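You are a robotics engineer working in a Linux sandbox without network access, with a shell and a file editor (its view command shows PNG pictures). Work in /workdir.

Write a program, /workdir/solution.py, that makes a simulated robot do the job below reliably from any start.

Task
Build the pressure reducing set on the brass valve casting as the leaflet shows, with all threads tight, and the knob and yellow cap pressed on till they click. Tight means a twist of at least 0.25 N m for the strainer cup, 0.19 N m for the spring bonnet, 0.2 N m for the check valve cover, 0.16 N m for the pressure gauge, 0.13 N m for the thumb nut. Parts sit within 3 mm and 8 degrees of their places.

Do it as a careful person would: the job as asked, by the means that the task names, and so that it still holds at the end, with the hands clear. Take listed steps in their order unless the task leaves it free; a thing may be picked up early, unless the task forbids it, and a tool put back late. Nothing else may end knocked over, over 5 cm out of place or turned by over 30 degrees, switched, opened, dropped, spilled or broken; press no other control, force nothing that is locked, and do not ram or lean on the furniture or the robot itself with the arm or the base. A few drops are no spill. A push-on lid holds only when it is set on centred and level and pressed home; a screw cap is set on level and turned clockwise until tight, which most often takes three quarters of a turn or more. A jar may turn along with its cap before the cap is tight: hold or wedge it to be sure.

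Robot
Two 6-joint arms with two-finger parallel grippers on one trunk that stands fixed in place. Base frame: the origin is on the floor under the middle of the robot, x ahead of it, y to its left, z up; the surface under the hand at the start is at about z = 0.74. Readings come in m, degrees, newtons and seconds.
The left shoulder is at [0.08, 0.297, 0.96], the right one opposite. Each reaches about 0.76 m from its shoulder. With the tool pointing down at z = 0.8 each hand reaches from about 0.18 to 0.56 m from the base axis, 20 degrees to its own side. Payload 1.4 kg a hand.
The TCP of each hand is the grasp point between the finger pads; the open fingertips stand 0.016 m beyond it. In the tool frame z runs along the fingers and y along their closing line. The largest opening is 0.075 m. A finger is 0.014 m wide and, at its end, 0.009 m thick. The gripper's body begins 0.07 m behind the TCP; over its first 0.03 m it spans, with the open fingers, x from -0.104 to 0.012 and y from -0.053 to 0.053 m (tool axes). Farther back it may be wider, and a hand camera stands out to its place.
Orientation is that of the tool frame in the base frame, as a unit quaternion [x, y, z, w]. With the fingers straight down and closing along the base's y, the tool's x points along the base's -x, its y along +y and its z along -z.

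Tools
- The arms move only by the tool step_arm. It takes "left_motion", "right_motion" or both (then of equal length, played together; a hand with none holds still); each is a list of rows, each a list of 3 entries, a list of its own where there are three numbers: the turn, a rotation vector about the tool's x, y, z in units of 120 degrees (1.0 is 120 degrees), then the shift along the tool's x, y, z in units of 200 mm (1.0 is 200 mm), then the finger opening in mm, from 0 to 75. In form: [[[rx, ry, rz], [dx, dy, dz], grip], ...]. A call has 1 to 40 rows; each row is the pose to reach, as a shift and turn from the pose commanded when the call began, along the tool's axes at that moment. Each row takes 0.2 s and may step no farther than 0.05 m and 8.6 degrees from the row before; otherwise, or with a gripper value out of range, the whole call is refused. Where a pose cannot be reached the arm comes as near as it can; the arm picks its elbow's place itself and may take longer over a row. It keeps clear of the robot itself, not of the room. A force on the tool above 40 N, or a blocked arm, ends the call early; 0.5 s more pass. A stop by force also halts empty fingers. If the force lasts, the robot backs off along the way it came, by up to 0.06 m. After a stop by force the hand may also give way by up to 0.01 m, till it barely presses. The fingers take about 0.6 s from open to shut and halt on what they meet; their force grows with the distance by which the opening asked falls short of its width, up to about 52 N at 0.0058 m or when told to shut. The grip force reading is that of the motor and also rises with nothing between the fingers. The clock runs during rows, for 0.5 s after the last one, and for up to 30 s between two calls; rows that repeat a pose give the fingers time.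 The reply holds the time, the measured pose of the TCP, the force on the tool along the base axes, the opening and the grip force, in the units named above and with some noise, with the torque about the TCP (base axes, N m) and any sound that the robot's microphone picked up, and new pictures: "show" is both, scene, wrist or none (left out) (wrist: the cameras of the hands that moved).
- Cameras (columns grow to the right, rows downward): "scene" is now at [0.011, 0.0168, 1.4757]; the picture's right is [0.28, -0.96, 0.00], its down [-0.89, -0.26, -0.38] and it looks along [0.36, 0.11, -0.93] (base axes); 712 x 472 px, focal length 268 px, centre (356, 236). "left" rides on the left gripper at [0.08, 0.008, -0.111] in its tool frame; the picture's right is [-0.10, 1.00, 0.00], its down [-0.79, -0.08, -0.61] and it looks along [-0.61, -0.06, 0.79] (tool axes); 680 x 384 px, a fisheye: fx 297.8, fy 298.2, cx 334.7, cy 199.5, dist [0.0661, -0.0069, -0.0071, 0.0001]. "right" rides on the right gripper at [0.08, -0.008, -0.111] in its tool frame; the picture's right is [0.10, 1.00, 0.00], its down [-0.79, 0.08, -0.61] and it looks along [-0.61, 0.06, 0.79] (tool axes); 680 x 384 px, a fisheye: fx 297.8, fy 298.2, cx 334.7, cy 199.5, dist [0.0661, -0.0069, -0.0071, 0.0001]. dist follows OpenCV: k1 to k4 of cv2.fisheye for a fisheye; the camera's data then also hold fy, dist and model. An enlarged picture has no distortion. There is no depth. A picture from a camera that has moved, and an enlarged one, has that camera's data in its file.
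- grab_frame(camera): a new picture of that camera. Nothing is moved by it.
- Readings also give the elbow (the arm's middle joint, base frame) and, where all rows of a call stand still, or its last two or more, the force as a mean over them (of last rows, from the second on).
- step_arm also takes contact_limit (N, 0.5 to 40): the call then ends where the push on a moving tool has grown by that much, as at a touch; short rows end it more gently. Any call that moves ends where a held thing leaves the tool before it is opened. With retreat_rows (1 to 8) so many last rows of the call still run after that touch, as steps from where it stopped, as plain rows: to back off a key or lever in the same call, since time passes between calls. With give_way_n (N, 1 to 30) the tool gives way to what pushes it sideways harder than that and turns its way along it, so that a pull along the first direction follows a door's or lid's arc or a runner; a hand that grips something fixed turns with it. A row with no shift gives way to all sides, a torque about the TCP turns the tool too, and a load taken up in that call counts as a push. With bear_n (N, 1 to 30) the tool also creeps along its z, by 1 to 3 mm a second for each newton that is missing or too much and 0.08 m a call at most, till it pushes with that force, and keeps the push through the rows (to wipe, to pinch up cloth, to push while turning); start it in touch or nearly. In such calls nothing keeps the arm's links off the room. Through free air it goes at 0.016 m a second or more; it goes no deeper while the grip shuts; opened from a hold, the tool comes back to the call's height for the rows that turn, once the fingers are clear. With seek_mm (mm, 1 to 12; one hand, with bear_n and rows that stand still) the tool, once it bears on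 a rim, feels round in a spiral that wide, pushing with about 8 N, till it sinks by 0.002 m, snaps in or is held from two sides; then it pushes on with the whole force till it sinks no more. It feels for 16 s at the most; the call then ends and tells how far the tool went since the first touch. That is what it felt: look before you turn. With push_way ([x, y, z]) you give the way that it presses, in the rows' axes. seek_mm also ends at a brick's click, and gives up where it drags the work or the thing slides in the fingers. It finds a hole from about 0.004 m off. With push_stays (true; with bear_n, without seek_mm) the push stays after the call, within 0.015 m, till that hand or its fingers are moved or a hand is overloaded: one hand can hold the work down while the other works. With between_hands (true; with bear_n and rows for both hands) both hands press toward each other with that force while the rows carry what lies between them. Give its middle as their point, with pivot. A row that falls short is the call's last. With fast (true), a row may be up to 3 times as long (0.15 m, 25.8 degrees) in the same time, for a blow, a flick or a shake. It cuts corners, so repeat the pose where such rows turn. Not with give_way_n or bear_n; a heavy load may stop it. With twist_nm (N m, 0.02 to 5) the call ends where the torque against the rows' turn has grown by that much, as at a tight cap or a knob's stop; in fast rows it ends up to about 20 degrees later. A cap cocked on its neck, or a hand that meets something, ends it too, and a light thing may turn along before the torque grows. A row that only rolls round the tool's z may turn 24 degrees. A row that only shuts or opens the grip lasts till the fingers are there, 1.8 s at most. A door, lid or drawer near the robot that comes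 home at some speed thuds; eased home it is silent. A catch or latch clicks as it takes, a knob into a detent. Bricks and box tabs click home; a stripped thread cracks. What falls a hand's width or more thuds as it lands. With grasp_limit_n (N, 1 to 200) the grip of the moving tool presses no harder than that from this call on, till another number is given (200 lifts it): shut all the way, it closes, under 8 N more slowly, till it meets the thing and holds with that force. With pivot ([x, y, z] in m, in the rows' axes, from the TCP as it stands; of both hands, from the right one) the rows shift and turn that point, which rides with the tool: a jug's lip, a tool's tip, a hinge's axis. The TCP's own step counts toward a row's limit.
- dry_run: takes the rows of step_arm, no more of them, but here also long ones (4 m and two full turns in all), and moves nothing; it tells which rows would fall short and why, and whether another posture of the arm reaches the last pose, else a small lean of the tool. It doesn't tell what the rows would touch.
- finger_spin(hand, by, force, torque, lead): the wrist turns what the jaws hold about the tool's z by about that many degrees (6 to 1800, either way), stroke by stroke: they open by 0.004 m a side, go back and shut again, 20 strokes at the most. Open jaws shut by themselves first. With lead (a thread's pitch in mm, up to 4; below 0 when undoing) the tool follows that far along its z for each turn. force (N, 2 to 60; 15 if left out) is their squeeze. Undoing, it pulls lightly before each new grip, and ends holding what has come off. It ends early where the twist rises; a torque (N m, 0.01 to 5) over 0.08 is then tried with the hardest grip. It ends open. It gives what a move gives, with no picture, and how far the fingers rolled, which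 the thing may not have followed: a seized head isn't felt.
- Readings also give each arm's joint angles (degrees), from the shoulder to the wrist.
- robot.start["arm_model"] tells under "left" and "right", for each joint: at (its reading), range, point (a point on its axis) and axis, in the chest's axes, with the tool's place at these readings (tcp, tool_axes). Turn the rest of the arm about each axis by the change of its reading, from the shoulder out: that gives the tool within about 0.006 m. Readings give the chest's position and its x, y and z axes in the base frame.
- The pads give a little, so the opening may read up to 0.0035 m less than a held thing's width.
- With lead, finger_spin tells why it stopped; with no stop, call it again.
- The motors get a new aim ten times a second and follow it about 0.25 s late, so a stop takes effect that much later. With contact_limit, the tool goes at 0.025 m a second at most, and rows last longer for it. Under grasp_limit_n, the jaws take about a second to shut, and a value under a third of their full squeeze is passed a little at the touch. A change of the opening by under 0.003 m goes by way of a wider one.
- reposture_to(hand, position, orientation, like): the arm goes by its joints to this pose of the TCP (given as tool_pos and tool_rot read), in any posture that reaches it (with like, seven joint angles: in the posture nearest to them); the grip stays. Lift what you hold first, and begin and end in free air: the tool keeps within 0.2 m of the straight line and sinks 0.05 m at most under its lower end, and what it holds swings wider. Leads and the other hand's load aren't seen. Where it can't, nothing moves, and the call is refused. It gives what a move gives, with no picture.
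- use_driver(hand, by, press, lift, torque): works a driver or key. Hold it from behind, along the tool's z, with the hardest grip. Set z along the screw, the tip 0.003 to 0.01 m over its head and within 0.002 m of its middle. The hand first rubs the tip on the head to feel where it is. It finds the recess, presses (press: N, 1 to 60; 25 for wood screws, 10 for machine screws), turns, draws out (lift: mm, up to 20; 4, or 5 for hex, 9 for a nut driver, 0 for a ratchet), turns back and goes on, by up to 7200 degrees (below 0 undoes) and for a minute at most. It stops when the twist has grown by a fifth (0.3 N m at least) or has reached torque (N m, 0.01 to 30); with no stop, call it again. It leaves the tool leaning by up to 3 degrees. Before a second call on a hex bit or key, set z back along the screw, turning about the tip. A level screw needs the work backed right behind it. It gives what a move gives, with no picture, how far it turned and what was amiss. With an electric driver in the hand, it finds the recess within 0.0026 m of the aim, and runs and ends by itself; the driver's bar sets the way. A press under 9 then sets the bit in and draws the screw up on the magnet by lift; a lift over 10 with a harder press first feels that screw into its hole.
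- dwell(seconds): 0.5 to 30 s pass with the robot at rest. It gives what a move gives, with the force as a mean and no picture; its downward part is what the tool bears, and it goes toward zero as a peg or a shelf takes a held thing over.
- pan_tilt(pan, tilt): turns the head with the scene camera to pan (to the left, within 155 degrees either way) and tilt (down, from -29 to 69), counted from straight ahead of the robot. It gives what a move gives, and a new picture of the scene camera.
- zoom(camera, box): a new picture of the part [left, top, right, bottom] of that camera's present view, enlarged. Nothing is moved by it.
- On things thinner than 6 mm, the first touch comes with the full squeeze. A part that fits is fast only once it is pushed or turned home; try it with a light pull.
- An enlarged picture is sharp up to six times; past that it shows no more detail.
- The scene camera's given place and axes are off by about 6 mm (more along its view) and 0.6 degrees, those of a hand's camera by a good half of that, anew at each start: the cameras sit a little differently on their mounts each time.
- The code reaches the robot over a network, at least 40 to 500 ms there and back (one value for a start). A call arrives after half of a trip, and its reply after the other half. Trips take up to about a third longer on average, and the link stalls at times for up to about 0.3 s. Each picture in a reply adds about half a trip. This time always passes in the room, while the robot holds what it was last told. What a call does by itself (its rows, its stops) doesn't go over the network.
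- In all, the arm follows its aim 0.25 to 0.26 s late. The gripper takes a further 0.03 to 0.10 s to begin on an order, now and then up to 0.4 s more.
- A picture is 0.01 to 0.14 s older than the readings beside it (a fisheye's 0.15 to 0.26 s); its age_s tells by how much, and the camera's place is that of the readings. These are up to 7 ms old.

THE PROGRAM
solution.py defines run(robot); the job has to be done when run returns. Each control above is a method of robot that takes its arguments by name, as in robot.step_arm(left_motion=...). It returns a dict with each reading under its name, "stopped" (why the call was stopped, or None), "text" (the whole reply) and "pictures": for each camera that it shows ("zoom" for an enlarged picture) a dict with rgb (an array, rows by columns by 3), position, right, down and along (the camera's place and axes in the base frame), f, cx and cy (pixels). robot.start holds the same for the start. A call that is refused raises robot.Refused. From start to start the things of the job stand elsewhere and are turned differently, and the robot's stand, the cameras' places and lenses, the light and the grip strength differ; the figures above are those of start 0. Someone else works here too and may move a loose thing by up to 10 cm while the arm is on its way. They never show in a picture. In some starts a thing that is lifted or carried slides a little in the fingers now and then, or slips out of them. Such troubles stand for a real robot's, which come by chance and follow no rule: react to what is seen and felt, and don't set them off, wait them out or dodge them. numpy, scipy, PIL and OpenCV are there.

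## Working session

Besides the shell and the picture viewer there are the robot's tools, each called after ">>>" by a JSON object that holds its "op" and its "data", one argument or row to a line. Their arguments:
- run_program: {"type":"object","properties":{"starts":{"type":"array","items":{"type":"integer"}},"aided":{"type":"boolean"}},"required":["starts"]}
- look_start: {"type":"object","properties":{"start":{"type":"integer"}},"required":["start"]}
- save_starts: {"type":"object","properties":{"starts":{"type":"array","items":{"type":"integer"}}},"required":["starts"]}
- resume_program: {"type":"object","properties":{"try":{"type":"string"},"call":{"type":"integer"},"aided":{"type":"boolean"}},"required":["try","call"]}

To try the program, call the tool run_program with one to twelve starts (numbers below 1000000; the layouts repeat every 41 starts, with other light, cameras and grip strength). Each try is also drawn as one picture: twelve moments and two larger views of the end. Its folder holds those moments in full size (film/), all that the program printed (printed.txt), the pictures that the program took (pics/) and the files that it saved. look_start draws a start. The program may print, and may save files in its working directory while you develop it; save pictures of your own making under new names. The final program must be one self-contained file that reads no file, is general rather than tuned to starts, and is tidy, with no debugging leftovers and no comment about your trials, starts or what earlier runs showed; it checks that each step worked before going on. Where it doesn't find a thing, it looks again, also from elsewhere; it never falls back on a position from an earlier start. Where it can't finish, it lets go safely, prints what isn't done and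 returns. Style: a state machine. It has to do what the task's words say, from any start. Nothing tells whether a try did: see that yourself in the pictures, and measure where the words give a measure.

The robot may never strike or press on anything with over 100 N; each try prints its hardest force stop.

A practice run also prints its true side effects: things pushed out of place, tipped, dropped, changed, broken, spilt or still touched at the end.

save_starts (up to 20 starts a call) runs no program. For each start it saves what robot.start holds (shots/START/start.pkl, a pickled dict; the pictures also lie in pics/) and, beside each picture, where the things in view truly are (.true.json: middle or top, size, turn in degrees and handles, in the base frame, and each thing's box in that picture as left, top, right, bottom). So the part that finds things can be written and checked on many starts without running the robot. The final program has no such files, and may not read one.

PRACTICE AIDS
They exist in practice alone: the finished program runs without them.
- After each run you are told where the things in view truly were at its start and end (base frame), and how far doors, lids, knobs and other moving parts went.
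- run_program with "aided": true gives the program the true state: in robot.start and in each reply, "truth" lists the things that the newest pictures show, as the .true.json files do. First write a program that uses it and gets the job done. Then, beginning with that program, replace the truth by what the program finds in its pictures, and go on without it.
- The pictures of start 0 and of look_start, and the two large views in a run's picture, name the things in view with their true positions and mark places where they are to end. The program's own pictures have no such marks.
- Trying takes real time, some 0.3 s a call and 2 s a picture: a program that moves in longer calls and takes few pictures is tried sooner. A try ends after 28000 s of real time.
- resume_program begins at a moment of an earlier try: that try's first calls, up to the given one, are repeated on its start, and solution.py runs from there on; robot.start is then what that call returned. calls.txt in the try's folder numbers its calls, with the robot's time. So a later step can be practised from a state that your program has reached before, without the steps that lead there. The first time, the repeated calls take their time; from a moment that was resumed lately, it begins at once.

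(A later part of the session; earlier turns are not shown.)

```bash
cd /workdir && cat src/c_arm.py src/f_hand.py
```

```text
# ---------------------------------------------------------------- the arms

SIDE = {"left": 1, "right": -1}
SHOULDER_Z, SHOULDER_OUT = 0.96, 0.02
UPPER_ARM, FOREARM, FOREARM_BEND = 0.264, np.hypot(0.245, 0.06), np.arctan2(0.06, 0.245)
WRIST_LINK, HAND_LINK, HAND_OFFSET = 0.0739, 0.1664, 0.044
JOINT_LOW = np.array([-140, -88, 2, -88, -88, -118]) * DEG
JOINT_HIGH = np.array([140, 118, 175, 88, 88, 118]) * DEG
FRICTION_LAG = np.array([0.25, 0.78, 0.60, 0.40, 0.36, 0.38]) * DEG
WEIGHT_LAG = np.array([0, 0.08, -0.2, 0.1, 0, 0]) * DEG
JOINT_PLAY = 0.25 * DEG
OPEN = 75.0


def base_of(hand):
    return np.array([0.06, 0.3 * SIDE[hand], SHOULDER_Z])


def forward(hand, q):
    """The tool's pose at these joint angles, and the places of elbow, wrist and hand."""
    out, side = heading(q[0]), heading(q[0] + np.pi / 2)

    def link(angle):
        return np.sin(angle) * out + np.cos(angle) * UP

    pitch = q[1] + q[2] + q[3]
    elbow = base_of(hand) + SHOULDER_OUT * out + UPPER_ARM * link(q[1])
    wrist = elbow + FOREARM * link(q[1] + q[2] - FOREARM_BEND)
    centre = wrist + WRIST_LINK * link(pitch)
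    z = np.cos(q[4]) * link(pitch) + np.sin(q[4]) * side
    back = link(pitch + np.pi / 2)
    x = np.cos(q[5]) * back + np.sin(q[5]) * cross(z, back)
    return centre + HAND_LINK * z + HAND_OFFSET * x, np.array([x, cross(z, x), z]).T, (elbow, wrist, centre)


def inverse(hand, p, R):
    """Joint angles for tool poses (arrays allowed); NaN where the arm is too short."""
    x, z = R[..., :, 0], R[..., :, 2]
    centre = p - HAND_LINK * z - HAND_OFFSET * x - base_of(hand)
    yaw = np.arctan2(centre[..., 1], centre[..., 0])
    out = np.stack([np.cos(yaw), np.sin(yaw), 0 * yaw], -1)
    pitch = np.arctan2(np.sum(z * out, -1), z[..., 2]) % (2 * np.pi)
    lean = np.arcsin(np.clip(np.sum(z * cross(UP, out), -1), -1, 1))
    back = np.cos(pitch)[..., None] * out - np.sin(pitch)[..., None] * UP
    roll = np.arctan2(np.sum(x * cross(z, back), -1), np.sum(x * back, -1))
    far = norm(centre[..., :2]) - SHOULDER_OUT - WRIST_LINK * np.sin(pitch)
    high = centre[..., 2] - WRIST_LINK * np.cos(pitch)
    cosine = (far ** 2 + high ** 2 - UPPER_ARM ** 2 - FOREARM ** 2) / (2 * UPPER_ARM * FOREARM)
    bend = np.arccos(np.where(np.abs(cosine) <= 1, cosine, np.nan))
    shoulder = np.arctan2(far, high) - np.arctan2(FOREARM * np.sin(bend), UPPER_ARM + FOREARM * np.cos(bend))
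    elbow = bend + FOREARM_BEND
    return np.stack([yaw, shoulder, elbow, pitch - shoulder - elbow, lean, roll], -1)


def joint_room(q):
    """The least angle left to any joint's limit or to the stretched arm; negative beyond."""
    room = np.minimum(np.min(np.minimum(q - JOINT_LOW, JOINT_HIGH - q), -1),
                      (q[..., 2] - FOREARM_BEND - 12 * DEG) / 3)
    return np.where(np.isnan(room), -1.0, room)


class ArmModel:
    """Learns where the hand truly is from what the motors read.

    Its parameters are joint offsets, flex under weight, play, and the mounts of base and hand.
    """

    SIGMA = np.r_[[0.03] * 6, [0.003] * 4, [0.002] * 6, [0.012, 0.012, 0.004], [0.008] * 3,
                  [0.002] * 3, [0.005] * 3]
    PLAY_GUESS = np.array([-0.06, -0.1, -0.08, -0.17, -0.07, -0.05]) * DEG

    def __init__(self, hand):
        self.hand = hand
        self.x = np.zeros(len(self.SIGMA))
        self.x[10:16] = self.PLAY_GUESS
        self.info = np.diag(self.SIGMA ** -2.0)
        self.nudge = None

    def weight_torques(self, q):
        p, R, (elbow, wrist, centre) = forward(self.hand, q)
        out, shoulder = heading(q[0]), base_of(self.hand)
        masses = [((shoulder + elbow) / 2, 1.2), ((elbow + wrist) / 2, 1.0), (centre, 0.4),
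                  (centre + 0.07 * R[:, 2], 0.8)]
        torques = [sum(9.8 * m * (c - joint) @ out for c, m in masses[k:])
                   for k, joint in enumerate((shoulder, elbow, wrist))]
        return np.array(torques + [-0.55 * np.sin(q[4])])

    def predict(self, x, q, play, torques):
        bent = q + x[:6] + x[10:16] * play
        bent[1:5] += x[6:10] * torques
        p, R, _ = forward(self.hand, bent)
        base, tilt = base_of(self.hand), rot(x[19:22])
        return base + x[16:19] + tilt @ (p + R @ x[22:25] - base), tilt @ R @ rot(x[25:28])

    def pose(self, q, play):
        p, R = self.predict(self.x, q, play, self.weight_torques(q))
        if self.nudge is None:
            return p, R
        where, shift, turn = self.nudge
        near = np.exp(-(norm(q - where) / 0.7) ** 2)
        return p + near * shift, rot(near * turn) @ R

    def joints(self, p, R, play):
        """The motor angles that put the hand truly at this pose."""
        aim_p, aim_R = p, R
        q = inverse(self.hand, p, R)
        for _ in range(4):
            if np.isnan(q).any():
                q = inverse(self.hand, aim_p - 0.03 * unit(at_height(p - base_of(self.hand), 0)), aim_R)
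                if np.isnan(q).any():
                    return q
            read_p, read_R, _ = forward(self.hand, q)
            true_p, true_R = self.pose(q, play)
            aim_p, aim_R = read_p + p - true_p, read_R @ true_R.T @ R
            q = inverse(self.hand, aim_p, aim_R)
        return q

    def learn(self, q, play, p, R, covariance):
        """Takes in a measured pose of the hand; covariance is that of its (shift, turn)."""
        torques, old = self.weight_torques(q), self.x

        def miss(x):
            model_p, model_R = self.predict(x, q, play, torques)
            return np.r_[p - model_p, rotvec(R @ model_R.T)]

        scatter = np.diag(np.r_[[0.6 * MM] * 3, [0.1 * DEG] * 3] ** 2)
        whiten = np.linalg.cholesky(np.linalg.inv(covariance + scatter)).T
        prior = np.linalg.cholesky(self.info).T
        self.x, self.info = gauss_newton(lambda x: np.r_[whiten @ miss(x), prior @ (x - old)],
                                         old, np.full(len(old), 1e-6))
        rest = scatter @ np.linalg.solve(covariance + scatter, miss(self.x))
        self.nudge = (q, rest[:3], rest[3:])


class Arm:
    """One arm, moved in true coordinates.

    The motors' aim is kept as joint angles; it is unknown after a call that the robot steered itself.
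    """

    def __init__(self, robot, hand):
        self.robot, self.hand = robot, hand
        self.model = ArmModel(hand)
        self.play = np.zeros(6)
        self.grip = OPEN
        self.q = self.aim = None
        self.read(robot.start)
        self.camera = View(robot.start["pictures"][hand])
        p, R, _ = forward(hand, self.q)
        self.mount_p, self.mount_R = R.T @ (self.camera.p - p), R.T @ self.camera.R

    def read(self, reply):
        def value(name):
            return np.array(reply[f"{self.hand}_{name}"], float)

        q = inverse(self.hand, value("tool_pos"), from_quaternion(value("tool_rot")))
        if np.isnan(q).any():
            q = self.q
        if self.q is not None:
            self.play = np.clip(self.play + (q - self.q) / JOINT_PLAY * 2, -1, 1)
        self.q, self.reply = q, reply
        self.force, self.torque = value("contact_force"), value("torque")
        self.width = float(value("grip_width")) / MM
        return reply

    @property
    def pose(self):
        return self.model.pose(self.q, self.play)

    def solve(self, p, R):
        q = self.model.joints(p, R, self.play)
        q = self.model.joints(p, R, np.clip(self.play + np.nan_to_num(q - self.q) / JOINT_PLAY * 2, -1, 1))
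        if joint_room(q) < 0:
            raise Trouble(f"the {self.hand} arm cannot reach there")
        return q

    def solve_near(self, p, R):
        """As solve, but the tool may lean outward to reach farther."""
        side = cross(unit(at_height(p - base_of(self.hand), 0)), UP)
        for lean in np.arange(0, 50, 4) * DEG:
            q = self.model.joints(p, rot(side * lean) @ R, self.play)
            if joint_room(q) >= 0:
                return q
        raise Trouble(f"the {self.hand} arm cannot reach there")

    def rows(self, aims, grips):
        p0, R0, _ = forward(self.hand, self.q if self.aim is None else self.aim)
        poses = [forward(self.hand, q)[:2] for q in aims]
        return {self.hand + "_motion": [
            [(rotvec(R0.T @ R) / (120 * DEG)).tolist(), (R0.T @ (p - p0) / 0.2).tolist(),
             float(np.clip(grip, 0, OPEN))] for (p, R), grip in zip(poses, grips)]}

    def clears_body(self, postures):
        """Asks the robot whether these postures keep clear of its own body."""
        aims = [*np.linspace(self.q, postures[0], 7)[1:-1], *postures]
        text = self.robot.dry_run(**self.rows(aims, [self.grip] * len(aims)))["text"]
        short = re.search(r"fall short: row ([\d, ]+)", text)
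        return not short or max(map(int, re.findall(r"\d+", short[1]))) <= 5

    def send(self, aims, **options):
        reply = self.read(self.robot.step_arm(**self.rows(aims, [self.grip] * len(aims)), **options))
        self.aim = None if reply["stopped"] or "bear_n" in options else aims[-1]
        return reply

    def stay(self, rows=1, grip=None, **options):
        """Rows that stand still: to work the fingers, or to let the robot press."""
        self.grip = self.grip if grip is None else grip
        aim = self.aim
        reply = self.send([self.q if aim is None else aim] * rows, **options)
        if aim is None:
            self.aim = None
        return reply

    def twist(self, angle, **options):
        """Adds to the aim a turn about the tool's z, and holds it for a reading."""
        rows = [[[0, 0, angle / (120 * DEG)], [0, 0, 0], self.grip]] * 3
        self.aim = None
        return self.read(self.robot.step_arm(**{self.hand + "_motion": rows}, **options))

    def relax(self):
        """Takes the load off the joints."""
        self.aim_at(self.q)
        self.aim = self.q if self.aim is None else self.aim

    def aim_at(self, aim):
        """Gives the motors an aim near by, whatever their aim was before."""
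        p, R, _ = forward(self.hand, aim)
        reply = self.read(self.robot.reposture_to(
            hand=self.hand, position=p.tolist(), orientation=to_quaternion(R).tolist(),
            like=self.reply[f"{self.hand}_joint angles"]))
        self.aim = None if reply["stopped"] else aim
        return reply

    def rest(self):
        """Lets the joints creep to a halt."""
        self.read(self.robot.dwell(seconds=0.5))

    def lead(self, path):
        """Aims that lead a joint path by the friction, so that the joints follow it."""
        aims, last = [], self.q
        lag = np.zeros(6) if self.aim is None else np.clip(self.aim - self.q, -2 * FRICTION_LAG, 2 * FRICTION_LAG)
        softness = (0.25 + 0.9 * np.exp(-norm(path[-1] - self.q) / (1.5 * DEG))) * DEG
        for q in path:
            step = q - last
            lag = lag + (WEIGHT_LAG + np.sign(step) * FRICTION_LAG - lag) * (1 - np.exp(-np.abs(step) / softness))
            aims.append(q + lag)
            last = q
        return aims

    def split(self, aims, shift, turn):
        """Adds rows where a step would be too long."""
        rows, last = [], self.aim
        for q in aims:
            for count in itertools.count(1):
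                steps = [last + (q - last) * k / count for k in range(count + 1)]
                poses = [forward(self.hand, s) for s in steps]
                if all(norm(b[0] - a[0]) <= shift and norm(rotvec(b[1] @ a[1].T)) <= turn
                       for a, b in zip(poses, poses[1:])):
                    break
            rows += steps[1:]
            last = q
        return rows

    def play_path(self, path, fast=False, grip=None, **options):
        """Follows a joint path; gives the last reply, which tells of any stop."""
        if self.aim is None:
            self.relax()
        reach = 2.2 if fast else 1.0
        rows = self.split(self.lead(path), 0.046 * reach, 8.2 * DEG * reach)
        self.grip = self.grip if grip is None else grip
        if fast:
            rows.append(rows[-1])
            options["fast"] = True
        for first in range(0, len(rows), 40):
            reply = self.send(rows[first:first + 40], **options)
            if self.aim is None:
                break
        return reply

    def line(self, p, R, step):
        """The joint path of a straight move."""
        p0, R0 = self.pose
        turn = rotvec(R @ R0.T)
        count = int(max(1, np.ceil(norm(p - p0) / step), np.ceil(norm(turn) / (7 * DEG))))
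        return [self.solve(p0 + (p - p0) * k / count, rot(turn * k / count) @ R0) for k in range(1, count + 1)]

    def move(self, p, R, step=0.03, **options):
        return self.play_path(self.line(p, R, step), **options)

    def creep(self, q):
        """A short and exact step."""
        return self.aim_at(self.lead([q])[-1])

    def approach(self, p, R, within):
        """Creeps to a pose in free air till it is there, seen from above."""
        for _ in range(4):
            self.creep(self.solve(p, R))
            if norm((self.pose[0] - p) * [1, 1, 0.4]) < within:
                break

    def place_camera(self, view):
        """Gives a picture just taken by this hand's camera its true pose."""
        p, R = self.pose
        return view.posed(p + R @ self.mount_p, R @ forward(self.hand, self.q)[1].T @ view.R)

    def learn(self, guess, view, info):
        """Takes in a picture whose pose was guessed as one thing and found to be another."""
        p, R = self.pose
        turn = view.R @ guess.R.T
        lever = turn @ (p - guess.p)
        carry = np.eye(6)
        carry[:3, 3:] = cross(np.eye(3), lever).T
        self.model.learn(self.q, self.play, view.p + lever, turn @ R, carry @ np.linalg.inv(info) @ carry.T)


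# ---------------------------------------------------------------- the gripper

FINGERTIP = 16.5 * MM
FINGER_OUTLINE = np.array([[(5.4, 6.5, -3.2), (5.4, 3.3, 14.8)], [(5.4, 0, 14.8), (-5.0, 0, 14.8)],
                           [(-5.0, 0, 14.8), (-23.2, 0.5, -3.2)]]) * MM


def finger(side):
    """One finger in the tool frame, with its pad on the plane y = 0."""
    levels = [(15.5, -5.2, 3.4), (-5, -25, 7), (-36, -56, 22), (-50, -92, 28), (-62, -92, 28)]
    return Group(*[Hull([(x, side * y, z) for z, back, thick in pair for x in (5.6, back) for y in (0, thick)])
                   for pair in zip(levels, levels[1:])])


FINGERS = {side: finger(side) for side in (-1, 1)}


def fingers_at(p, R, width):
    """The fingers' pieces for a tool pose and an opening in mm."""
    return [Solid(piece.shape, p + R[:, 1] * side * width * MM / 2, R)
            for side, group in FINGERS.items() for piece in group.pieces]


def find_mount(view, width):
    """The camera's true place in the tool frame, from a picture of the open fingers in that frame."""
    share = np.linspace(0.12, 0.88, 14)[:, None]
    line = np.concatenate([a + share * (b - a) for a, b in FINGER_OUTLINE]) + [0, width * MM / 2, 0]
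    along = np.repeat(unit(FINGER_OUTLINE[:, 1] - FINGER_OUTLINE[:, 0]), len(share), 0)
    image, pixels = tone(view, 2.0), []
    shifts = np.stack(np.meshgrid(*[np.arange(-70, 71, 2)] * 2), -1).reshape(-1, 1, 2)
    for mirror in ([1, 1, 1], [1, -1, 1]):
        guess = view.project(line * mirror)
        normals = 2 * unit(view.project((line + 1e-4 * along) * mirror) - guess)[:, ::-1] * [1, -1]
        contrast = norm(sample(image, guess + shifts + normals) - sample(image, guess + shifts - normals))
        pixels.append(guess + shifts[np.minimum(contrast, 1.2).mean(1).argmax()])
    points, tangents = (np.r_[v, v * [1, -1, 1]] for v in (line, along))
    p = gauss_newton(lambda p: (view.posed(p, view.R).project(points) - np.concatenate(pixels)).ravel(),
                     view.p, np.full(3, 1e-5))[0]
    p, met, _ = fit_edges(lambda _: [(lambda p: (view.posed(p, view.R), points), tangents, None)],
                          p, [4 * MM] * 3, np.array([1, 0.6, 0.4]) * MM)
    return p if met > 0.6 and norm(p - view.p) < 14 * MM else None
```

```bash
cd /workdir && cat src/g_plan.py src/h_rig.py src/j_scene.py
```

```text
# ---------------------------------------------------------------- room for the gripper

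FINGER_BULK = np.array([(-62, -94, 30), (-50, -94, 30), (-36, -58, 23), (-5, -26, 9), (16.5, -5.4, 5)])


def box_outline(low, high, spacing):
    return Block(low, high, BLACK).skin(spacing * MM)[0]


HAND_BULK = np.concatenate([box_outline((-107, -56, -102), (15, 56, -60), 7),
                            box_outline((-80, -36, -180), (-8, 36, -102), 9),
                            box_outline((15, -34, -145), (108, 34, -86), 8)])


@lru_cache(maxsize=64)
def gripper_cloud(shut, opened):
    """Points in the tool frame that cover the gripper while it shuts; the openings are in mm."""
    points = []
    for z in np.r_[16.5:-8:-2.5, -10:-62:-6]:
        back, thick = (np.interp(z, FINGER_BULK[:, 0], FINGER_BULK[:, k]) for k in (1, 2))
        spacing, inner, outer = 3 if z > -8 else 7, shut / 2, opened / 2 + thick
        xs, ys = (np.linspace(a, b, int((b - a) / spacing) + 2) for a, b in ((back, 5.6), (inner, outer)))
        points += [(x, side * y, z) for x in xs for y in ys for side in (-1, 1)
                   if z > 16 or x in (back, 5.6) or y in (inner, outer)]
    return np.r_[np.array(points) * MM, HAND_BULK]


def placed(cloud, p, R):
    """A cloud of points at each of several poses."""
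    return p[..., None, :] + cloud @ np.swapaxes(R, -1, -2)


def cells_of(points):
    cells = np.rint((points[..., :2] - MAP_ORIGIN) / MM).astype(np.int32)
    return np.clip(cells[..., 0], 0, MAP_SHAPE[0] - 1), np.clip(cells[..., 1], 0, MAP_SHAPE[1] - 1)


class Terrain:
    """The heights of everything on the bench; the gripper always comes from above."""

    MARGINS = np.array([1.5, 3, 6, 10]) * MM

    def __init__(self, floor, solids):
        self.floor, self.things, self.levels = floor, np.zeros(MAP_SHAPE, np.float32), {}
        for solid in solids:
            points = solid.skin(1.5 * MM)[0]
            np.maximum.at(self.things, cells_of(points), points[:, 2].astype(np.float32))

    def overlap(self, points, margin):
        """How far each cloud of points would have to rise to keep a margin from things."""
        if margin not in self.levels:
            reach = int(margin / MM + 0.6)
            level = np.maximum(self.floor, self.things + np.float32(0.7 * margin))
            level = cv2.dilate(level, np.ones((2 * round(0.42 * reach) + 1,) * 2, np.uint8))
            self.levels[margin] = cv2.dilate(level, cv2.getStructuringElement(cv2.MORPH_CROSS, (3, 3)),
                                             iterations=reach - round(0.42 * reach))
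        return np.max(self.levels[margin][cells_of(points)] - points[..., 2], -1)

    def crowding(self, points):
        """The cost of a cloud's nearness to things; endless where it would touch them."""
        cost = np.inf
        for margin, lower in zip(self.MARGINS, (6, 2.5, 0.6, 0)):
            if self.overlap(points, margin) > 0.6 * MM:
                break
            cost = lower
        return cost


def best_first(nodes, limit=40.0):
    """Yields options by rising cost from (cost, node) pairs.

    A node that can be called is only worked out when its turn comes; it gives more such pairs,
    whose costs add to its own.
    """
    heap, count, spent = [], itertools.count(), 0.0
    while True:
        for cost, node in nodes:
            if spent + cost < limit:
                heapq.heappush(heap, (spent + cost, next(count), node))
        if not heap:
            return
        spent, _, node = heapq.heappop(heap)
        nodes = node() if callable(node) else ()
        if not callable(node):
            node.cost = spent
            yield node


LEAN_LIMITS = (-48 * DEG, 36 * DEG)


def tool_turn(yaw, lean=0.0):
    """The tool pointing down; a lean below zero lowers its camera side."""
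    return rot_z(yaw) @ rot([0, lean, 0]) @ DOWN


def pad_contact(kind, lean, point, depth):
    """The width at which the pads meet a part, and the length along which they touch it.

    The point of the part lies between the pads at this depth from the fingertips.
    """
    local = (kind.points - point) @ tool_turn(0, lean) + UP * (FINGERTIP - depth)
    back = np.interp(local[:, 2] / MM, FINGER_BULK[:, 0], FINGER_BULK[:, 1]) * MM
    between = kind.points[(local[:, 2] < FINGERTIP) & (local[:, 0] < 5.4 * MM) & (local[:, 0] > back)]
    if not len(between):
        return 0.0, 0.0
    half = np.abs(between[:, 1]).max()
    touched = between[np.abs(between[:, 1]) > half - 0.3 * MM]
    if kind.round:
        touched = touched[np.abs(touched[:, 0]) < 2 * MM]
    return 2 * half, np.ptp(touched[:, 2]) if len(touched) else 0.0


@lru_cache(maxsize=None)
def pinches(kind, lean, final):
    """Ways to hold a part with the tool leaning against its axis: (cost, point, depth, width)."""
    if not kind.round:
        options = [(np.array([x, 0, 5]) * MM, 4 * MM, cost) for x, cost in ((30, 0), (0, 9 if final else 1))]
    elif final:
        options = [(UP * (kind.tip + 2 * MM), 2 * MM, 0)]
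    else:
        options = [(UP * h, depth, abs(h - kind.height / 2) / (20 * MM))
                   for h in np.arange(2 * MM, kind.height, 2 * MM) for depth in np.array([2, 5, 9]) * MM]
    found = []
    for point, depth, cost in options:
        width, length = pad_contact(kind, lean, point, depth)
        if final or length > 1.5 * MM:
            found.append((cost + 3 * np.exp(-length / (5 * MM)) * (not final) + 0.5 * (depth < 3 * MM),
                          point, depth, width))
    kept = []
    for option in sorted(found, key=lambda option: option[0]):
        if all(norm(option[1] - other[1]) > 5 * MM or option[2] != other[2] for other in kept):
            kept.append(option)
    return kept[:6]


class Stance:
    """A hand's pose in taking or leaving a part, with the openings in mm."""

    def __init__(self, arm, p, R, width, opening, lean=0.0):
        self.arm, self.p, self.R, self.width, self.opening, self.lean = arm, p, R, width, opening, lean
        self.cost = 0.0


def strain(arm, p, R):
    """The cost of poses near the end of an arm's reach, or with the wrist rolled far."""
    q = inverse(arm.hand, p, R) - arm.model.x[:6]
    room = joint_room(q)
    return np.where(room > 0.7 * DEG, 3 * np.exp(-np.abs(room) / (4 * DEG)) + 0.3 * np.abs(q[..., 5]), np.inf)


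def blocked_view(terrain, arm, p, R, target):
    """Whether something stands between the hand's camera and a point."""
    eye = p + R @ arm.mount_p
    sight = target + (eye - target)[..., None, :] * np.linspace(0.1, 0.9, 24)[:, None]
    return terrain.overlap(sight, 6 * MM) > 0


class GraspSearch:
    """The ways to take one part where it lies."""

    def __init__(self, kind, part, terrain):
        self.kind, self.part, self.terrain = kind, part, terrain
        self.own = Terrain(np.float32(0), [part])

    def at_lean(self, arms, lean, final=False):
        """Grasps with the tool at this lean against the part's axis."""
        R = self.part.R @ np.array([tool_turn(turn, lean) for turn in
                                    np.arange(0, 360, 7.5 if self.kind.round else 180) * DEG])
        pitch = np.arctan2(R[:, 2, 0], -R[:, 2, 2])
        sound = (np.abs(R[:, 2, 1]) < 0.3) & (pitch > LEAN_LIMITS[0] - 3 * DEG) & (pitch < LEAN_LIMITS[1] + 3 * DEG)
        R, tilt = R[sound], np.abs(pitch[sound]) / (30 * DEG) + 5 * np.abs(R[sound, 2, 1])
        for cost, point, depth, width in pinches(self.kind, lean, final) if sound.any() else ():
            p = self.part.at(point) - R[:, :, 2] * (FINGERTIP - depth)
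            for arm in arms:
                costs = cost + tilt + strain(arm, p, R)
                costs += 2 * blocked_view(self.terrain, arm, p + UP * 0.04, R, self.part.middle + UP * 5 * MM)
                for k in np.flatnonzero(np.isfinite(costs)):
                    yield costs[k], partial(self.openings, arm, p[k], R[k], round(width / MM), lean)

    def openings(self, arm, p, R, width, lean):
        for opening in {min(w, 74) for w in (width + 8, width + 16, round(self.kind.diameter / MM) + 14)}:
            cost = self.terrain.crowding(placed(gripper_cloud(width, opening), p, R))
            if np.isfinite(cost):
                cost += self.own.crowding(placed(gripper_cloud(opening, opening), p, R)) / 2
                yield cost + opening * 1e-3, Stance(arm, p, R, width, opening, lean)


def rest_pitch(lean, quarters):
    """The tool's pitch for putting down a part held at this lean, and how far the part must then tip.

    The part is to rest so many quarter turns from upright.
    """
    wishes = wrap(lean + np.array([-1, 1]) * quarters * np.pi / 2)
    pitches = np.clip(wishes, *LEAN_LIMITS)
    best = np.argmin(np.abs(wishes - pitches) + 0.01 * np.abs(pitches))
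    return pitches[best], abs(wishes[best] - pitches[best])


def places(arm, held, width, quarters, terrain, spots):
    """The ways to put down what a hand holds."""
    pitch = rest_pitch(np.arctan2(-held.axis[0], -held.axis[2]), quarters)[0]
    R = np.array([tool_turn(yaw, pitch) for yaw in np.arange(0, 360, 15) * DEG])
    cloud = np.r_[gripper_cloud(round(width), min(round(width) + 12, 75)), held.skin(3 * MM)[0]]

    def crowding(p, R):
        yield 2 * terrain.crowding(placed(cloud, p, R)), Stance(arm, p, R, width, min(width + 12, OPEN))

    for cost, spot in spots[arm.hand]:
        p = spot - (R @ held.middle) * [1, 1, 0] - UP * np.min(cloud @ R[0, 2])
        for k, total in enumerate(cost + strain(arm, p, R)):
            yield total, partial(crowding, p[k], R[k])


# ---------------------------------------------------------------- cameras and arms together

class Rig:
    """The robot with its cameras, calibrated against the bench."""

    def __init__(self, robot):
        self.robot = robot
        self.arms = {hand: Arm(robot, hand) for hand in SIDE}
        self.rise, self.tilt = 0.0, np.eye(3)
        self.overview = self.board = self.mat = None

    def park(self, hand):
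        self.arms[hand].play_path([inverse(hand, np.array([0.1, 0.6 * SIDE[hand], 1.0]),
                                           tool_turn(60 * DEG * SIDE[hand]))], fast=True)

    def head_zoom(self, point):
        centre = self.overview.project(point)
        half = self.overview.size / 12
        centre = np.clip(centre, half, self.overview.size - half)
        reply = self.robot.zoom(camera="scene", box=np.r_[centre - half, centre + half].tolist())
        view = View(reply["pictures"]["zoom"])
        return view.posed(view.p + UP * self.rise, self.tilt @ view.R)

    def survey(self):
        for hand in SIDE:
            self.park(hand)
        self.overview = View(self.robot.pan_tilt(pan=0, tilt=62)["pictures"]["scene"])
        tiles = [self.head_zoom(np.array([x, y, 0.76])) for x in (0.25, 0.43, 0.62)
                 for y in (0.40, 0.14, -0.12, -0.38)]
        self.board, self.rise, self.tilt = fit_board(tiles)
        tiles = [v.posed(v.p + UP * self.rise, self.tilt @ v.R) for v in tiles]
        self.mat = MatMap(tiles)
        return tiles

    def hand_view(self, hand, searches=(5, 3)):
        """A wide picture from a hand, which also refines what is known of that hand's pose."""
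        arm = self.arms[hand]
        arm.rest()
        raw = View(self.robot.grab_frame(camera=hand)["pictures"][hand])
        guess = arm.place_camera(raw)
        located = self.mat.locate(guess, searches)
        if located:
            arm.learn(guess, *located)
        return arm.place_camera(raw), bool(located)

    def hand_zoom(self, hand, point, half):
        """An enlarged picture round a point."""
        arm = self.arms[hand]
        arm.rest()
        p, R = arm.pose
        wide = arm.camera.posed(p + R @ arm.mount_p, R @ arm.mount_R)
        size = np.clip(half * wide.scale(point), 57, 190)
        centre = np.clip(wide.project(point), size, wide.size - size)
        reply = self.robot.zoom(camera=hand, box=np.r_[centre - size, centre + size].tolist())
        return arm.place_camera(View(reply["pictures"]["zoom"]))

    def find_fingers(self, hand):
        arm = self.arms[hand]
        p, R = arm.pose
        view = self.hand_zoom(hand, p + R[:, 2] * 5 * MM, 0.062)
        mount = find_mount(view.posed(arm.mount_p, R.T @ view.R), arm.width)
        if mount is not None:
            arm.mount_p = mount
        return mount is not None

    def calibrate(self, hand):
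        arm, side, found, fingers = self.arms[hand], SIDE[hand], 0, False
        for x, y, z, yaw, pitch in ((0.38, 0.40, 0.96, 0, 0), (0.36, 0.36, 0.95, 70, 0),
                                    (0.38, 0.30, 0.95, -70, 0), (0.44, 0.30, 0.96, 0, -25),
                                    (0.33, 0.08, 0.95, -40, 0)):
            R = tool_turn(yaw * side * DEG, pitch * DEG)
            arm.play_path([arm.solve(np.array([x, y * side, z]), R)], fast=True)
            fingers = fingers or self.find_fingers(hand)
            found += self.hand_view(hand, (36, 8, 3) if found < 3 else (14, 5, 3))[1]
        return found, fingers


# ---------------------------------------------------------------- where things are

class Scene:
    """What is known of the things on the bench."""

    def __init__(self, rig):
        self.rig, self.loose, self.fitted, self.casting = rig, {}, {}, None
        board = rig.board
        self.floor = board.floor(rig.mat.grid).astype(np.float32)
        self.pegs = [peg.carried(board.centre, rot_z(board.yaw)) for peg in PEGS]
        on_board = board.outside(rig.mat.grid)
        on_mat = cv2.morphologyEx((rig.mat.weight > 0).astype(np.uint8), cv2.MORPH_CLOSE, np.ones((9, 9)))
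        self.flat = (on_board < -3 * MM) | ((on_board > 3 * MM) & (on_mat > 0))

    def built(self):
        return [part.carried(self.casting.p, self.casting.R) for part in self.fitted.values()]

    def solids(self, without=None):
        pegs = self.pegs
        if without in self.loose and KINDS[without].round:
            pegs = [peg for peg in pegs if norm((peg.middle - self.loose[without].p)[:2]) > 4 * MM]
        return [self.casting, *self.built(), *pegs, *[p for name, p in self.loose.items() if name != without]]

    def terrain(self, without=None):
        return Terrain(self.floor, self.solids(without))

    def free_spots(self, terrain):
        """For each hand, the best places to put a part down: (cost, point)."""
        level, free = (cv2.distanceTransform(mask.astype(np.uint8), cv2.DIST_L2, 3)[::8, ::8].ravel() * MM
                       for mask in (self.flat, ~grow(terrain.things > 0, 3) & (self.floor < BOARD_Z + MM)))
        points = np.c_[self.rig.mat.grid[::8, ::8, :2].reshape(-1, 2), self.floor[::8, ::8].ravel()]
        cost = (np.interp(level, [0.012, 0.025, 0.04], [30, 3, 0]) + np.interp(free, [0.025, 0.045, 0.08], [30, 3, 0])
                + np.interp(points[:, 0], [0.2, 0.3], [4, 0]))
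        reach = {hand: norm((points - base_of(hand))[:, :2]) for hand in SIDE}
        cost += np.interp(reach["right"], [0.44, 0.48, 0.52], [0, 2, 12])
        spots = {}
        for hand in SIDE:
            total = cost + np.interp(reach[hand], [0.2, 0.26, 0.43, 0.48, 0.53], [30, 0, 0, 2, 30])
            spots[hand] = []
            while len(spots[hand]) < 8 and total.min() < 25:
                best = points[total.argmin()]
                spots[hand].append((total.min(), best))
                total = np.where(norm(points - best) < 0.035, np.inf, total)
        return spots

    def settled(self, kind, part, quarters):
        """Where a part that was let go will come to rest."""
        axis = (UP, unit(part.axis * [1, 1, 0]), -UP)[quarters]
        R = rot_between(part.axis, axis) @ part.R
        rested = Solid(kind.shape, part.middle - R @ part.local(part.middle), R)
        rested.p[2] += self.floor[cells_of(rested.middle)] - rested.skin(1.5 * MM)[0][:, 2].min()
        return rested

    def look_at(self, arm, kind):
        part = self.loose[kind.name]
        _, located = self.rig.hand_view(arm.hand)
        view = self.rig.hand_zoom(arm.hand, part.middle, part.size + 12 * MM)
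        others = fingers_at(*arm.pose, arm.width)
        found, share = refine(part, [view], [0.004, 0.004, 0.0002], [0, 0, 0] if kind.round else [0.02, 0.02, 0.05],
                              (5, 3, 2, 1, 0.6), others)
        self.seen = (view, found, share, located, (found.p - part.p) / MM)
        self.loose[kind.name] = found
        return found
```

```bash
cd /workdir && cat src/k_hands.py src/l_fit.py
```

```text
# ---------------------------------------------------------------- taking and putting down

HOME = {"left": np.array([0.30, 0.36, 0.97]), "right": np.array([0.30, -0.38, 0.97])}
NEAR_BODY = 0.33


class Handling:
    """Carries parts about the bench; the part in a hand is kept in that hand's tool frame."""

    def __init__(self, rig, scene):
        self.rig, self.scene = rig, scene
        self.arm = self.kind = self.held = None
        self.width = 0.0

    # ---- moving

    def carried(self):
        return self.held.carried(*self.arm.pose)

    def bulk(self, arm):
        cloud = gripper_cloud(0, int(max(arm.width, arm.grip) / 5 + 1) * 5)[::3]
        return np.r_[cloud, self.held.skin(4 * MM)[0]] if self.held and arm is self.arm else cloud

    def travel(self, arm, p, R, grip=None):
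        """Rises, crosses above everything in the way, and comes down to a pose."""
        terrain, cloud, (start_p, start_R) = self.scene.terrain(), self.bulk(arm), arm.pose
        level = min(start_p[2], p[2])
        for _ in range(5):
            first = arm.solve_near(at_height(start_p, max(start_p[2], level)), start_R)
            last = arm.solve_near(at_height(p, max(p[2], level)), R)
            crossing = np.linspace(first, last, int(np.abs(last - first).max() / (6 * DEG)) + 2)
            poses = [arm.model.pose(q, arm.play) for q in crossing]
            need = terrain.overlap(placed(cloud, *map(np.array, zip(*poses))), 16 * MM)
            if need.max() < 0:
                break
            level = max(pose[0][2] + lift for pose, lift in zip(poses, need) if lift >= 0) + 4 * MM
        path = [arm.solve_near(at_height(start_p, z), start_R) for z in np.arange(start_p[2], level, 0.025)[1:]]
        path += [first, last] if level > start_p[2] else [last]
        self.follow(arm, path, fast=True, grip=grip)
        if level > p[2]:
            heights = np.linspace(level, p[2], int((level - p[2]) / 0.03) + 2)[1:]
            self.follow(arm, [arm.solve_near(at_height(p, z), R) for z in heights])

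    def follow(self, arm, path, **options):
        """Follows a path through free air."""
        reply = arm.play_path(path, **options)
        if "left the tool" in (reply["stopped"] or "") and not (self.held and arm is self.arm):
            done = np.argmin(norm(np.array(path) - arm.q))
            reply = arm.play_path(path[done:], **options)
        if reply["stopped"]:
            raise Trouble(f"the {arm.hand} arm was stopped: {reply['stopped']}")
        if np.abs(arm.q - path[-1]).max() > 4 * DEG:
            raise Trouble(f"the {arm.hand} arm fell short")

    def shift(self, arm, p, R, step=0.02):
        self.follow(arm, arm.line(p, R, step))

    def retire(self, hand):
        arm = self.rig.arms[hand]
        if norm(arm.pose[0][:2] - HOME[hand][:2]) > 0.06 and arm.pose[0][1] * SIDE[hand] < HOME[hand][1] * SIDE[hand]:
            self.travel(arm, HOME[hand], tool_turn(0))

    def make_way(self, hand, point):
        """Sends the other arm home if it is near where this hand is going."""
        other = "left" if hand == "right" else "right"
        there = self.rig.arms[other].pose[0]
        if norm((there - point)[:2]) < 0.36 or there[1] * SIDE[other] < 0.15:
            self.retire(other)

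    def reachable(self, stances):
        """Those of the stances that the arm reaches, clear of the robot's own body."""
        refused = []
        for stance in stances:
            arm, p, R = stance.arm, stance.p, stance.R
            if any(other.arm is arm and norm(p - other.p) < 0.03 and norm(rotvec(R @ other.R.T)) < 14 * DEG
                   for other in refused):
                continue
            try:
                postures = [arm.solve_near(p + UP * 0.07, R), arm.solve(p + UP * 0.01, R), arm.solve(p, R)]
            except Trouble:
                continue
            if p[0] < NEAR_BODY:
                self.make_way(arm.hand, p)
            if p[0] >= NEAR_BODY or arm.clears_body(postures):
                yield stance
            else:
                refused.append(stance)

    # ---- planning

    def final_grasp(self, kind):
        """A grasp by which the right hand can fit the part, if there is one as it stands."""
        part = self.scene.loose[kind.name]
        if part.axis[2] < np.cos(6 * DEG):
            return None
        search = GraspSearch(kind, part, self.scene.terrain(kind.name))
        return next(self.reachable(best_first(search.at_lean([self.rig.arms["right"]], 0.0, True), 7)), None)

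    def plan_transfer(self, kind):
        """A grasp that leaves the part better to take: more upright, freer or nearer.

        Gives the grasp and how many quarter turns from upright the part is then to rest.
        """
        part, terrain = self.scene.loose[kind.name], self.scene.terrain(kind.name)
        search, spots = GraspSearch(kind, part, terrain), self.scene.free_spots(terrain)
        steady = (5 if kind.name == "pressure gauge" else 10) * DEG
        for quarters in range(round(angle_between(part.axis, UP) / (np.pi / 2)) + 1):
            nodes, hopeless = [], set()
            for lean in np.arange(-180, 180, 6) * DEG:
                pitch, rest = rest_pitch(lean, quarters)
                if rest <= steady:
                    nodes.append((rest / (4 * DEG) + abs(pitch) / (12 * DEG),
                                  partial(search.at_lean, self.rig.arms.values(), lean)))
            for grasp in self.reachable(g for g in best_first(nodes, 22) if (g.arm, g.lean) not in hopeless):
                held = part.relative(grasp.p, grasp.R)
                if next(best_first(places(grasp.arm, held, grasp.width, quarters, terrain, spots)), None):
                    return grasp, quarters
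                hopeless.add((grasp.arm, grasp.lean))
        raise Trouble(f"no way was found to take the {kind.name}")

    # ---- doing

    def pick(self, kind, grasp, force):
        arm, part, p, R = grasp.arm, self.scene.loose[kind.name], grasp.p, grasp.R
        self.make_way(arm.hand, p)
        above = max(part.skin(3 * MM)[0][:, 2].max() + FINGERTIP - p[2], 0)
        self.travel(arm, p + UP * (above + 22 * MM), R, grip=grasp.opening)
        found = self.scene.look_at(arm, kind)
        if kind.round:
            found = Solid(found.shape, found.p, rot_between(part.axis, found.axis) @ part.R)
        p, R = found.at(part.local(p)), found.R @ part.R.T @ R
        arm.creep(arm.solve_near(p + UP * (above + 6 * MM), R))
        if above > 8 * MM:
            self.shift(arm, p + UP * 6 * MM, R, 0.012)
        arm.approach(p + UP * 2.5 * MM, R, 1.0 * MM)
        arm.creep(arm.solve(p, R))
        self.miss = (arm.pose[0] - p) @ R / MM
        arm.stay(grip=0, grasp_limit_n=force)
        self.arm, self.kind, self.width = arm, kind, grasp.width
        self.held = found.relative(*arm.pose)
        self.held.p[1] -= self.held.at(found.local(p))[1]
        del self.scene.loose[kind.name]
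        self.follow(arm, [arm.solve_near(p + UP * z, R) for z in (0.008, 0.018, 0.03)])

    def look_at_held(self):
        arm, (p, R) = self.arm, self.arm.pose
        part = self.carried()
        view = self.rig.hand_zoom(arm.hand, part.middle, part.size + 8 * MM)
        part, share = refine(part, [view], np.array([2, 0.3, 1.5]) * MM, [0.01, 0.06, 0.01],
                             (3, 2, 1, 0.6, 0.4), fingers_at(p, R, arm.width), R)
        self.held = part.relative(p, R)
        return view, share

    def put_down(self, quarters):
        arm, kind, terrain = self.arm, self.kind, self.scene.terrain()
        options = places(arm, self.held, self.width, quarters, terrain, self.scene.free_spots(terrain))
        place = next(self.reachable(best_first(options)), None)
        if not place:
            raise Trouble(f"no place was found for the {kind.name}")
        self.make_way(arm.hand, place.p)
        self.travel(arm, place.p + UP * 0.025, place.R)
        self.rig.hand_view(arm.hand)
        self.shift(arm, place.p + UP * 5 * MM, place.R)
        arm.move(place.p - UP * 5 * MM, place.R, step=0.004, contact_limit=5)
        part = self.carried()
        arm.stay(grip=min(self.width + 12, OPEN))
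        self.held = None
        self.scene.loose[kind.name] = self.scene.settled(kind, part, quarters)
        p, R = arm.pose
        rise = max(part.skin(3 * MM)[0][:, 2].max() + FINGERTIP - p[2], 0) + 0.02
        self.follow(arm, [arm.solve_near(p + UP * z, R) for z in np.linspace(0, rise, 5)[1:]])


# ---------------------------------------------------------------- fitting parts to the casting

PITCH = 1.5 * MM
YAW_STEP = 5 * DEG


class Site:
    """A part's place on the casting, and the room that a hand has there."""

    def __init__(self, scene, kind):
        self.scene, self.kind = scene, kind
        casting, built = scene.casting, dict(zip(scene.fitted, scene.built()))
        stack = [name for name in built if KINDS[name].port == kind.port]
        self.top = max([kind.mouth] + [KINDS[name].seat + KINDS[name].height for name in stack])
        pieces = [piece.carried(casting.p, casting.R) for piece in CASTING.pieces
                  if abs(piece.middle[0] - kind.port) > 4 * MM or piece.size > 0.1]
        self.around = Terrain(scene.floor, [*pieces, *[built[name] for name in built if name not in stack],
                                            *[part for name, part in scene.loose.items() if name != kind.name]])

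    def at(self, z):
        return self.scene.casting.at([self.kind.port, 0, z])

    def turn_for(self, held, yaw):
        """The tool's turn that stands the held part upright, and a lever along the casting."""
        R = tool_turn(yaw)
        R = rot_between(R @ held.axis, UP) @ R
        if self.kind.round:
            return R
        return rot_z(azimuth(-self.scene.casting.R[:, 0]) - azimuth(R @ held.R[:, 0])) @ R

    def plan(self, arm, held, width):
        """Gives the cost and yaw of the best stance, and how far the tool can turn from there."""
        kind = self.kind
        yaws = np.arange(-np.pi, np.pi, YAW_STEP) if kind.round else np.zeros(1)
        R = np.array([self.turn_for(held, yaw) for yaw in yaws])
        p = self.at(kind.seat if kind.fix else kind.start) - R @ held.p
        cloud = gripper_cloud(round(width), round(width) + 8)
        room = strain(arm, p, R)
        for k in np.flatnonzero(np.isfinite(room)):
            room[k] += self.around.crowding(placed(cloud, p[k], R[k]))
        cost = room + np.minimum(strain(arm, p + UP * (self.top - kind.start + 0.01), R), 8)
        cost += 3 * blocked_view(self.around, arm, p + UP * 0.03, R, self.at(kind.mouth + 4 * MM))
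        free = room < max(4.5, room.min() + 2)
        back, on = (np.array([np.argmin(np.r_[np.roll(free, -k)[::way][1:46] if way > 0 else
                                              np.roll(free, -k)[:-46:-1], False]) for k in range(len(yaws))])
                    for way in (1, -1))
        if kind.fix == "screw":
            cost += 40 / (back + on + 1) + 3 * np.exp(-on / 12)
        best = cost.argmin()
        return cost[best], yaws[best], -on[best] * YAW_STEP, back[best] * YAW_STEP


class Fitting:
    """Sets the part that the right hand holds in its place and makes it fast."""

    def __init__(self, hands):
        self.hands, self.rig, self.scene = hands, hands.rig, hands.scene
        self.arm, self.kind = hands.arm, hands.kind
        self.site = Site(self.scene, self.kind)
        cost, self.yaw, self.on, self.back = self.site.plan(self.arm, hands.held, hands.width)
        if not np.isfinite(cost):
            raise Trouble(f"there is no room to fit the {self.kind.name}")
        self.R = self.site.turn_for(hands.held, self.yaw)
        self.offset = hands.held.p
        self.clicked = False

    def pose(self, z, turn=0.0):
        """The tool's pose with the part's foot at this height."""
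        R = rot_z(turn) @ self.R
        return self.site.at(z) - R @ self.offset, R

    def foot(self):
        p, R = self.arm.pose
        return (p + R @ self.offset)[2] - TABLE_Z

    def look(self):
        """Finds the hand, the part in it and the port anew."""
        hands, scene = self.hands, self.scene
        self.rig.hand_view("right")
        hands.look_at_held()
        view = self.rig.hand_zoom("right", self.site.at(self.kind.mouth), 0.07)
        others = [*fingers_at(*self.arm.pose, self.arm.width), hands.carried(), *scene.built()]
        scene.casting, share = refine(scene.casting, [view], [0.003, 0.003, 0.0002], [0, 0, 0.01],
                                      (3, 2, 1, 0.6, 0.4), others)
        self.R, self.offset = self.site.turn_for(hands.held, self.yaw), hands.held.p
        return view, share

    def bring(self):
        self.hands.make_way("right", self.site.at(0))
        self.hands.travel(self.arm, *self.pose(self.site.top + 16 * MM))

    def line_up(self, z, lead):
        """Comes down to just above a height, with the part over the port's middle."""
        for _ in range(3):
            for above in np.arange(lead, 1.9 * MM, -2.5 * MM):
                self.arm.creep(self.arm.solve_near(*self.pose(z + above)))
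            if norm((self.arm.pose[0] - self.pose(z)[0])[:2]) < 1.1 * MM:
                break

    def sink(self, z):
        """Lowers the part in stages too short to press hard; tells whether it got there."""
        while self.foot() > z + 2 * MM:
            was = self.foot()
            goal = max(z - 1 * MM, was - 9 * MM)
            self.note(self.arm.move(*self.pose(goal), step=0.003))
            trace("sink", self, self.arm.reply)
            if was - self.foot() < 0.45 * (was - goal):
                return False
        return True

    def note(self, reply):
        self.clicked |= "snap" in str(reply.get("heard"))

    def entered(self):
        return self.foot() < self.kind.start + min(0.4 * (self.kind.mouth - self.kind.start), 3 * MM)

    def enter(self):
        kind, top = self.kind, self.site.top
        self.line_up(top, 9.5 * MM)
        if top > kind.mouth + 10 * MM and self.sink(kind.mouth + 10 * MM):
            self.line_up(kind.mouth, 7 * MM)
        trace("lined up", self)
        self.sink(kind.start)
        if not self.entered():
            self.note(self.arm.stay(3, bear_n=8, seek_mm=8))
            trace("seek", self, self.arm.reply)
        return self.entered()

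    def stroke(self, first, last, z, step=8 * DEG, **options):
        turns = np.linspace(first, last, int(abs(last - first) / step) + 2)[1:]
        return self.arm.play_path([self.arm.solve(*self.pose(z, turn)) for turn in turns], **options)

    def regrip(self, turn, z):
        self.arm.stay(grip=self.hands.width + 8)
        self.stroke(turn, self.back, z, 16 * DEG, fast=True)
        self.arm.approach(*self.pose(z, self.back), 1.0 * MM)
        self.arm.stay(grip=0, grasp_limit_n=200)

    def turned(self):
        turn = azimuth((self.arm.pose[1] @ self.R.T)[:, 0])
        middle = (self.on + self.back) / 2
        return middle + wrap(turn - middle)

    def let_go(self):
        kind, arm, hands = self.kind, self.arm, self.hands
        arm.relax()
        if not kind.fix and self.foot() < kind.start - 2 * MM:
            p, R = arm.pose
            arm.creep(arm.solve(p + UP * (kind.start - self.foot()), R))
        arm.stay(2, grip=hands.width + 7)
        hands.held = None
        p, R = arm.pose
        clear = TABLE_Z + max(kind.start + kind.height, self.site.top) + FINGERTIP
        heights = np.linspace(p[2], max(clear, p[2]) + 0.02, 7)[1:]
        hands.follow(arm, [arm.solve_near(at_height(p, z), R) for z in heights])
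```

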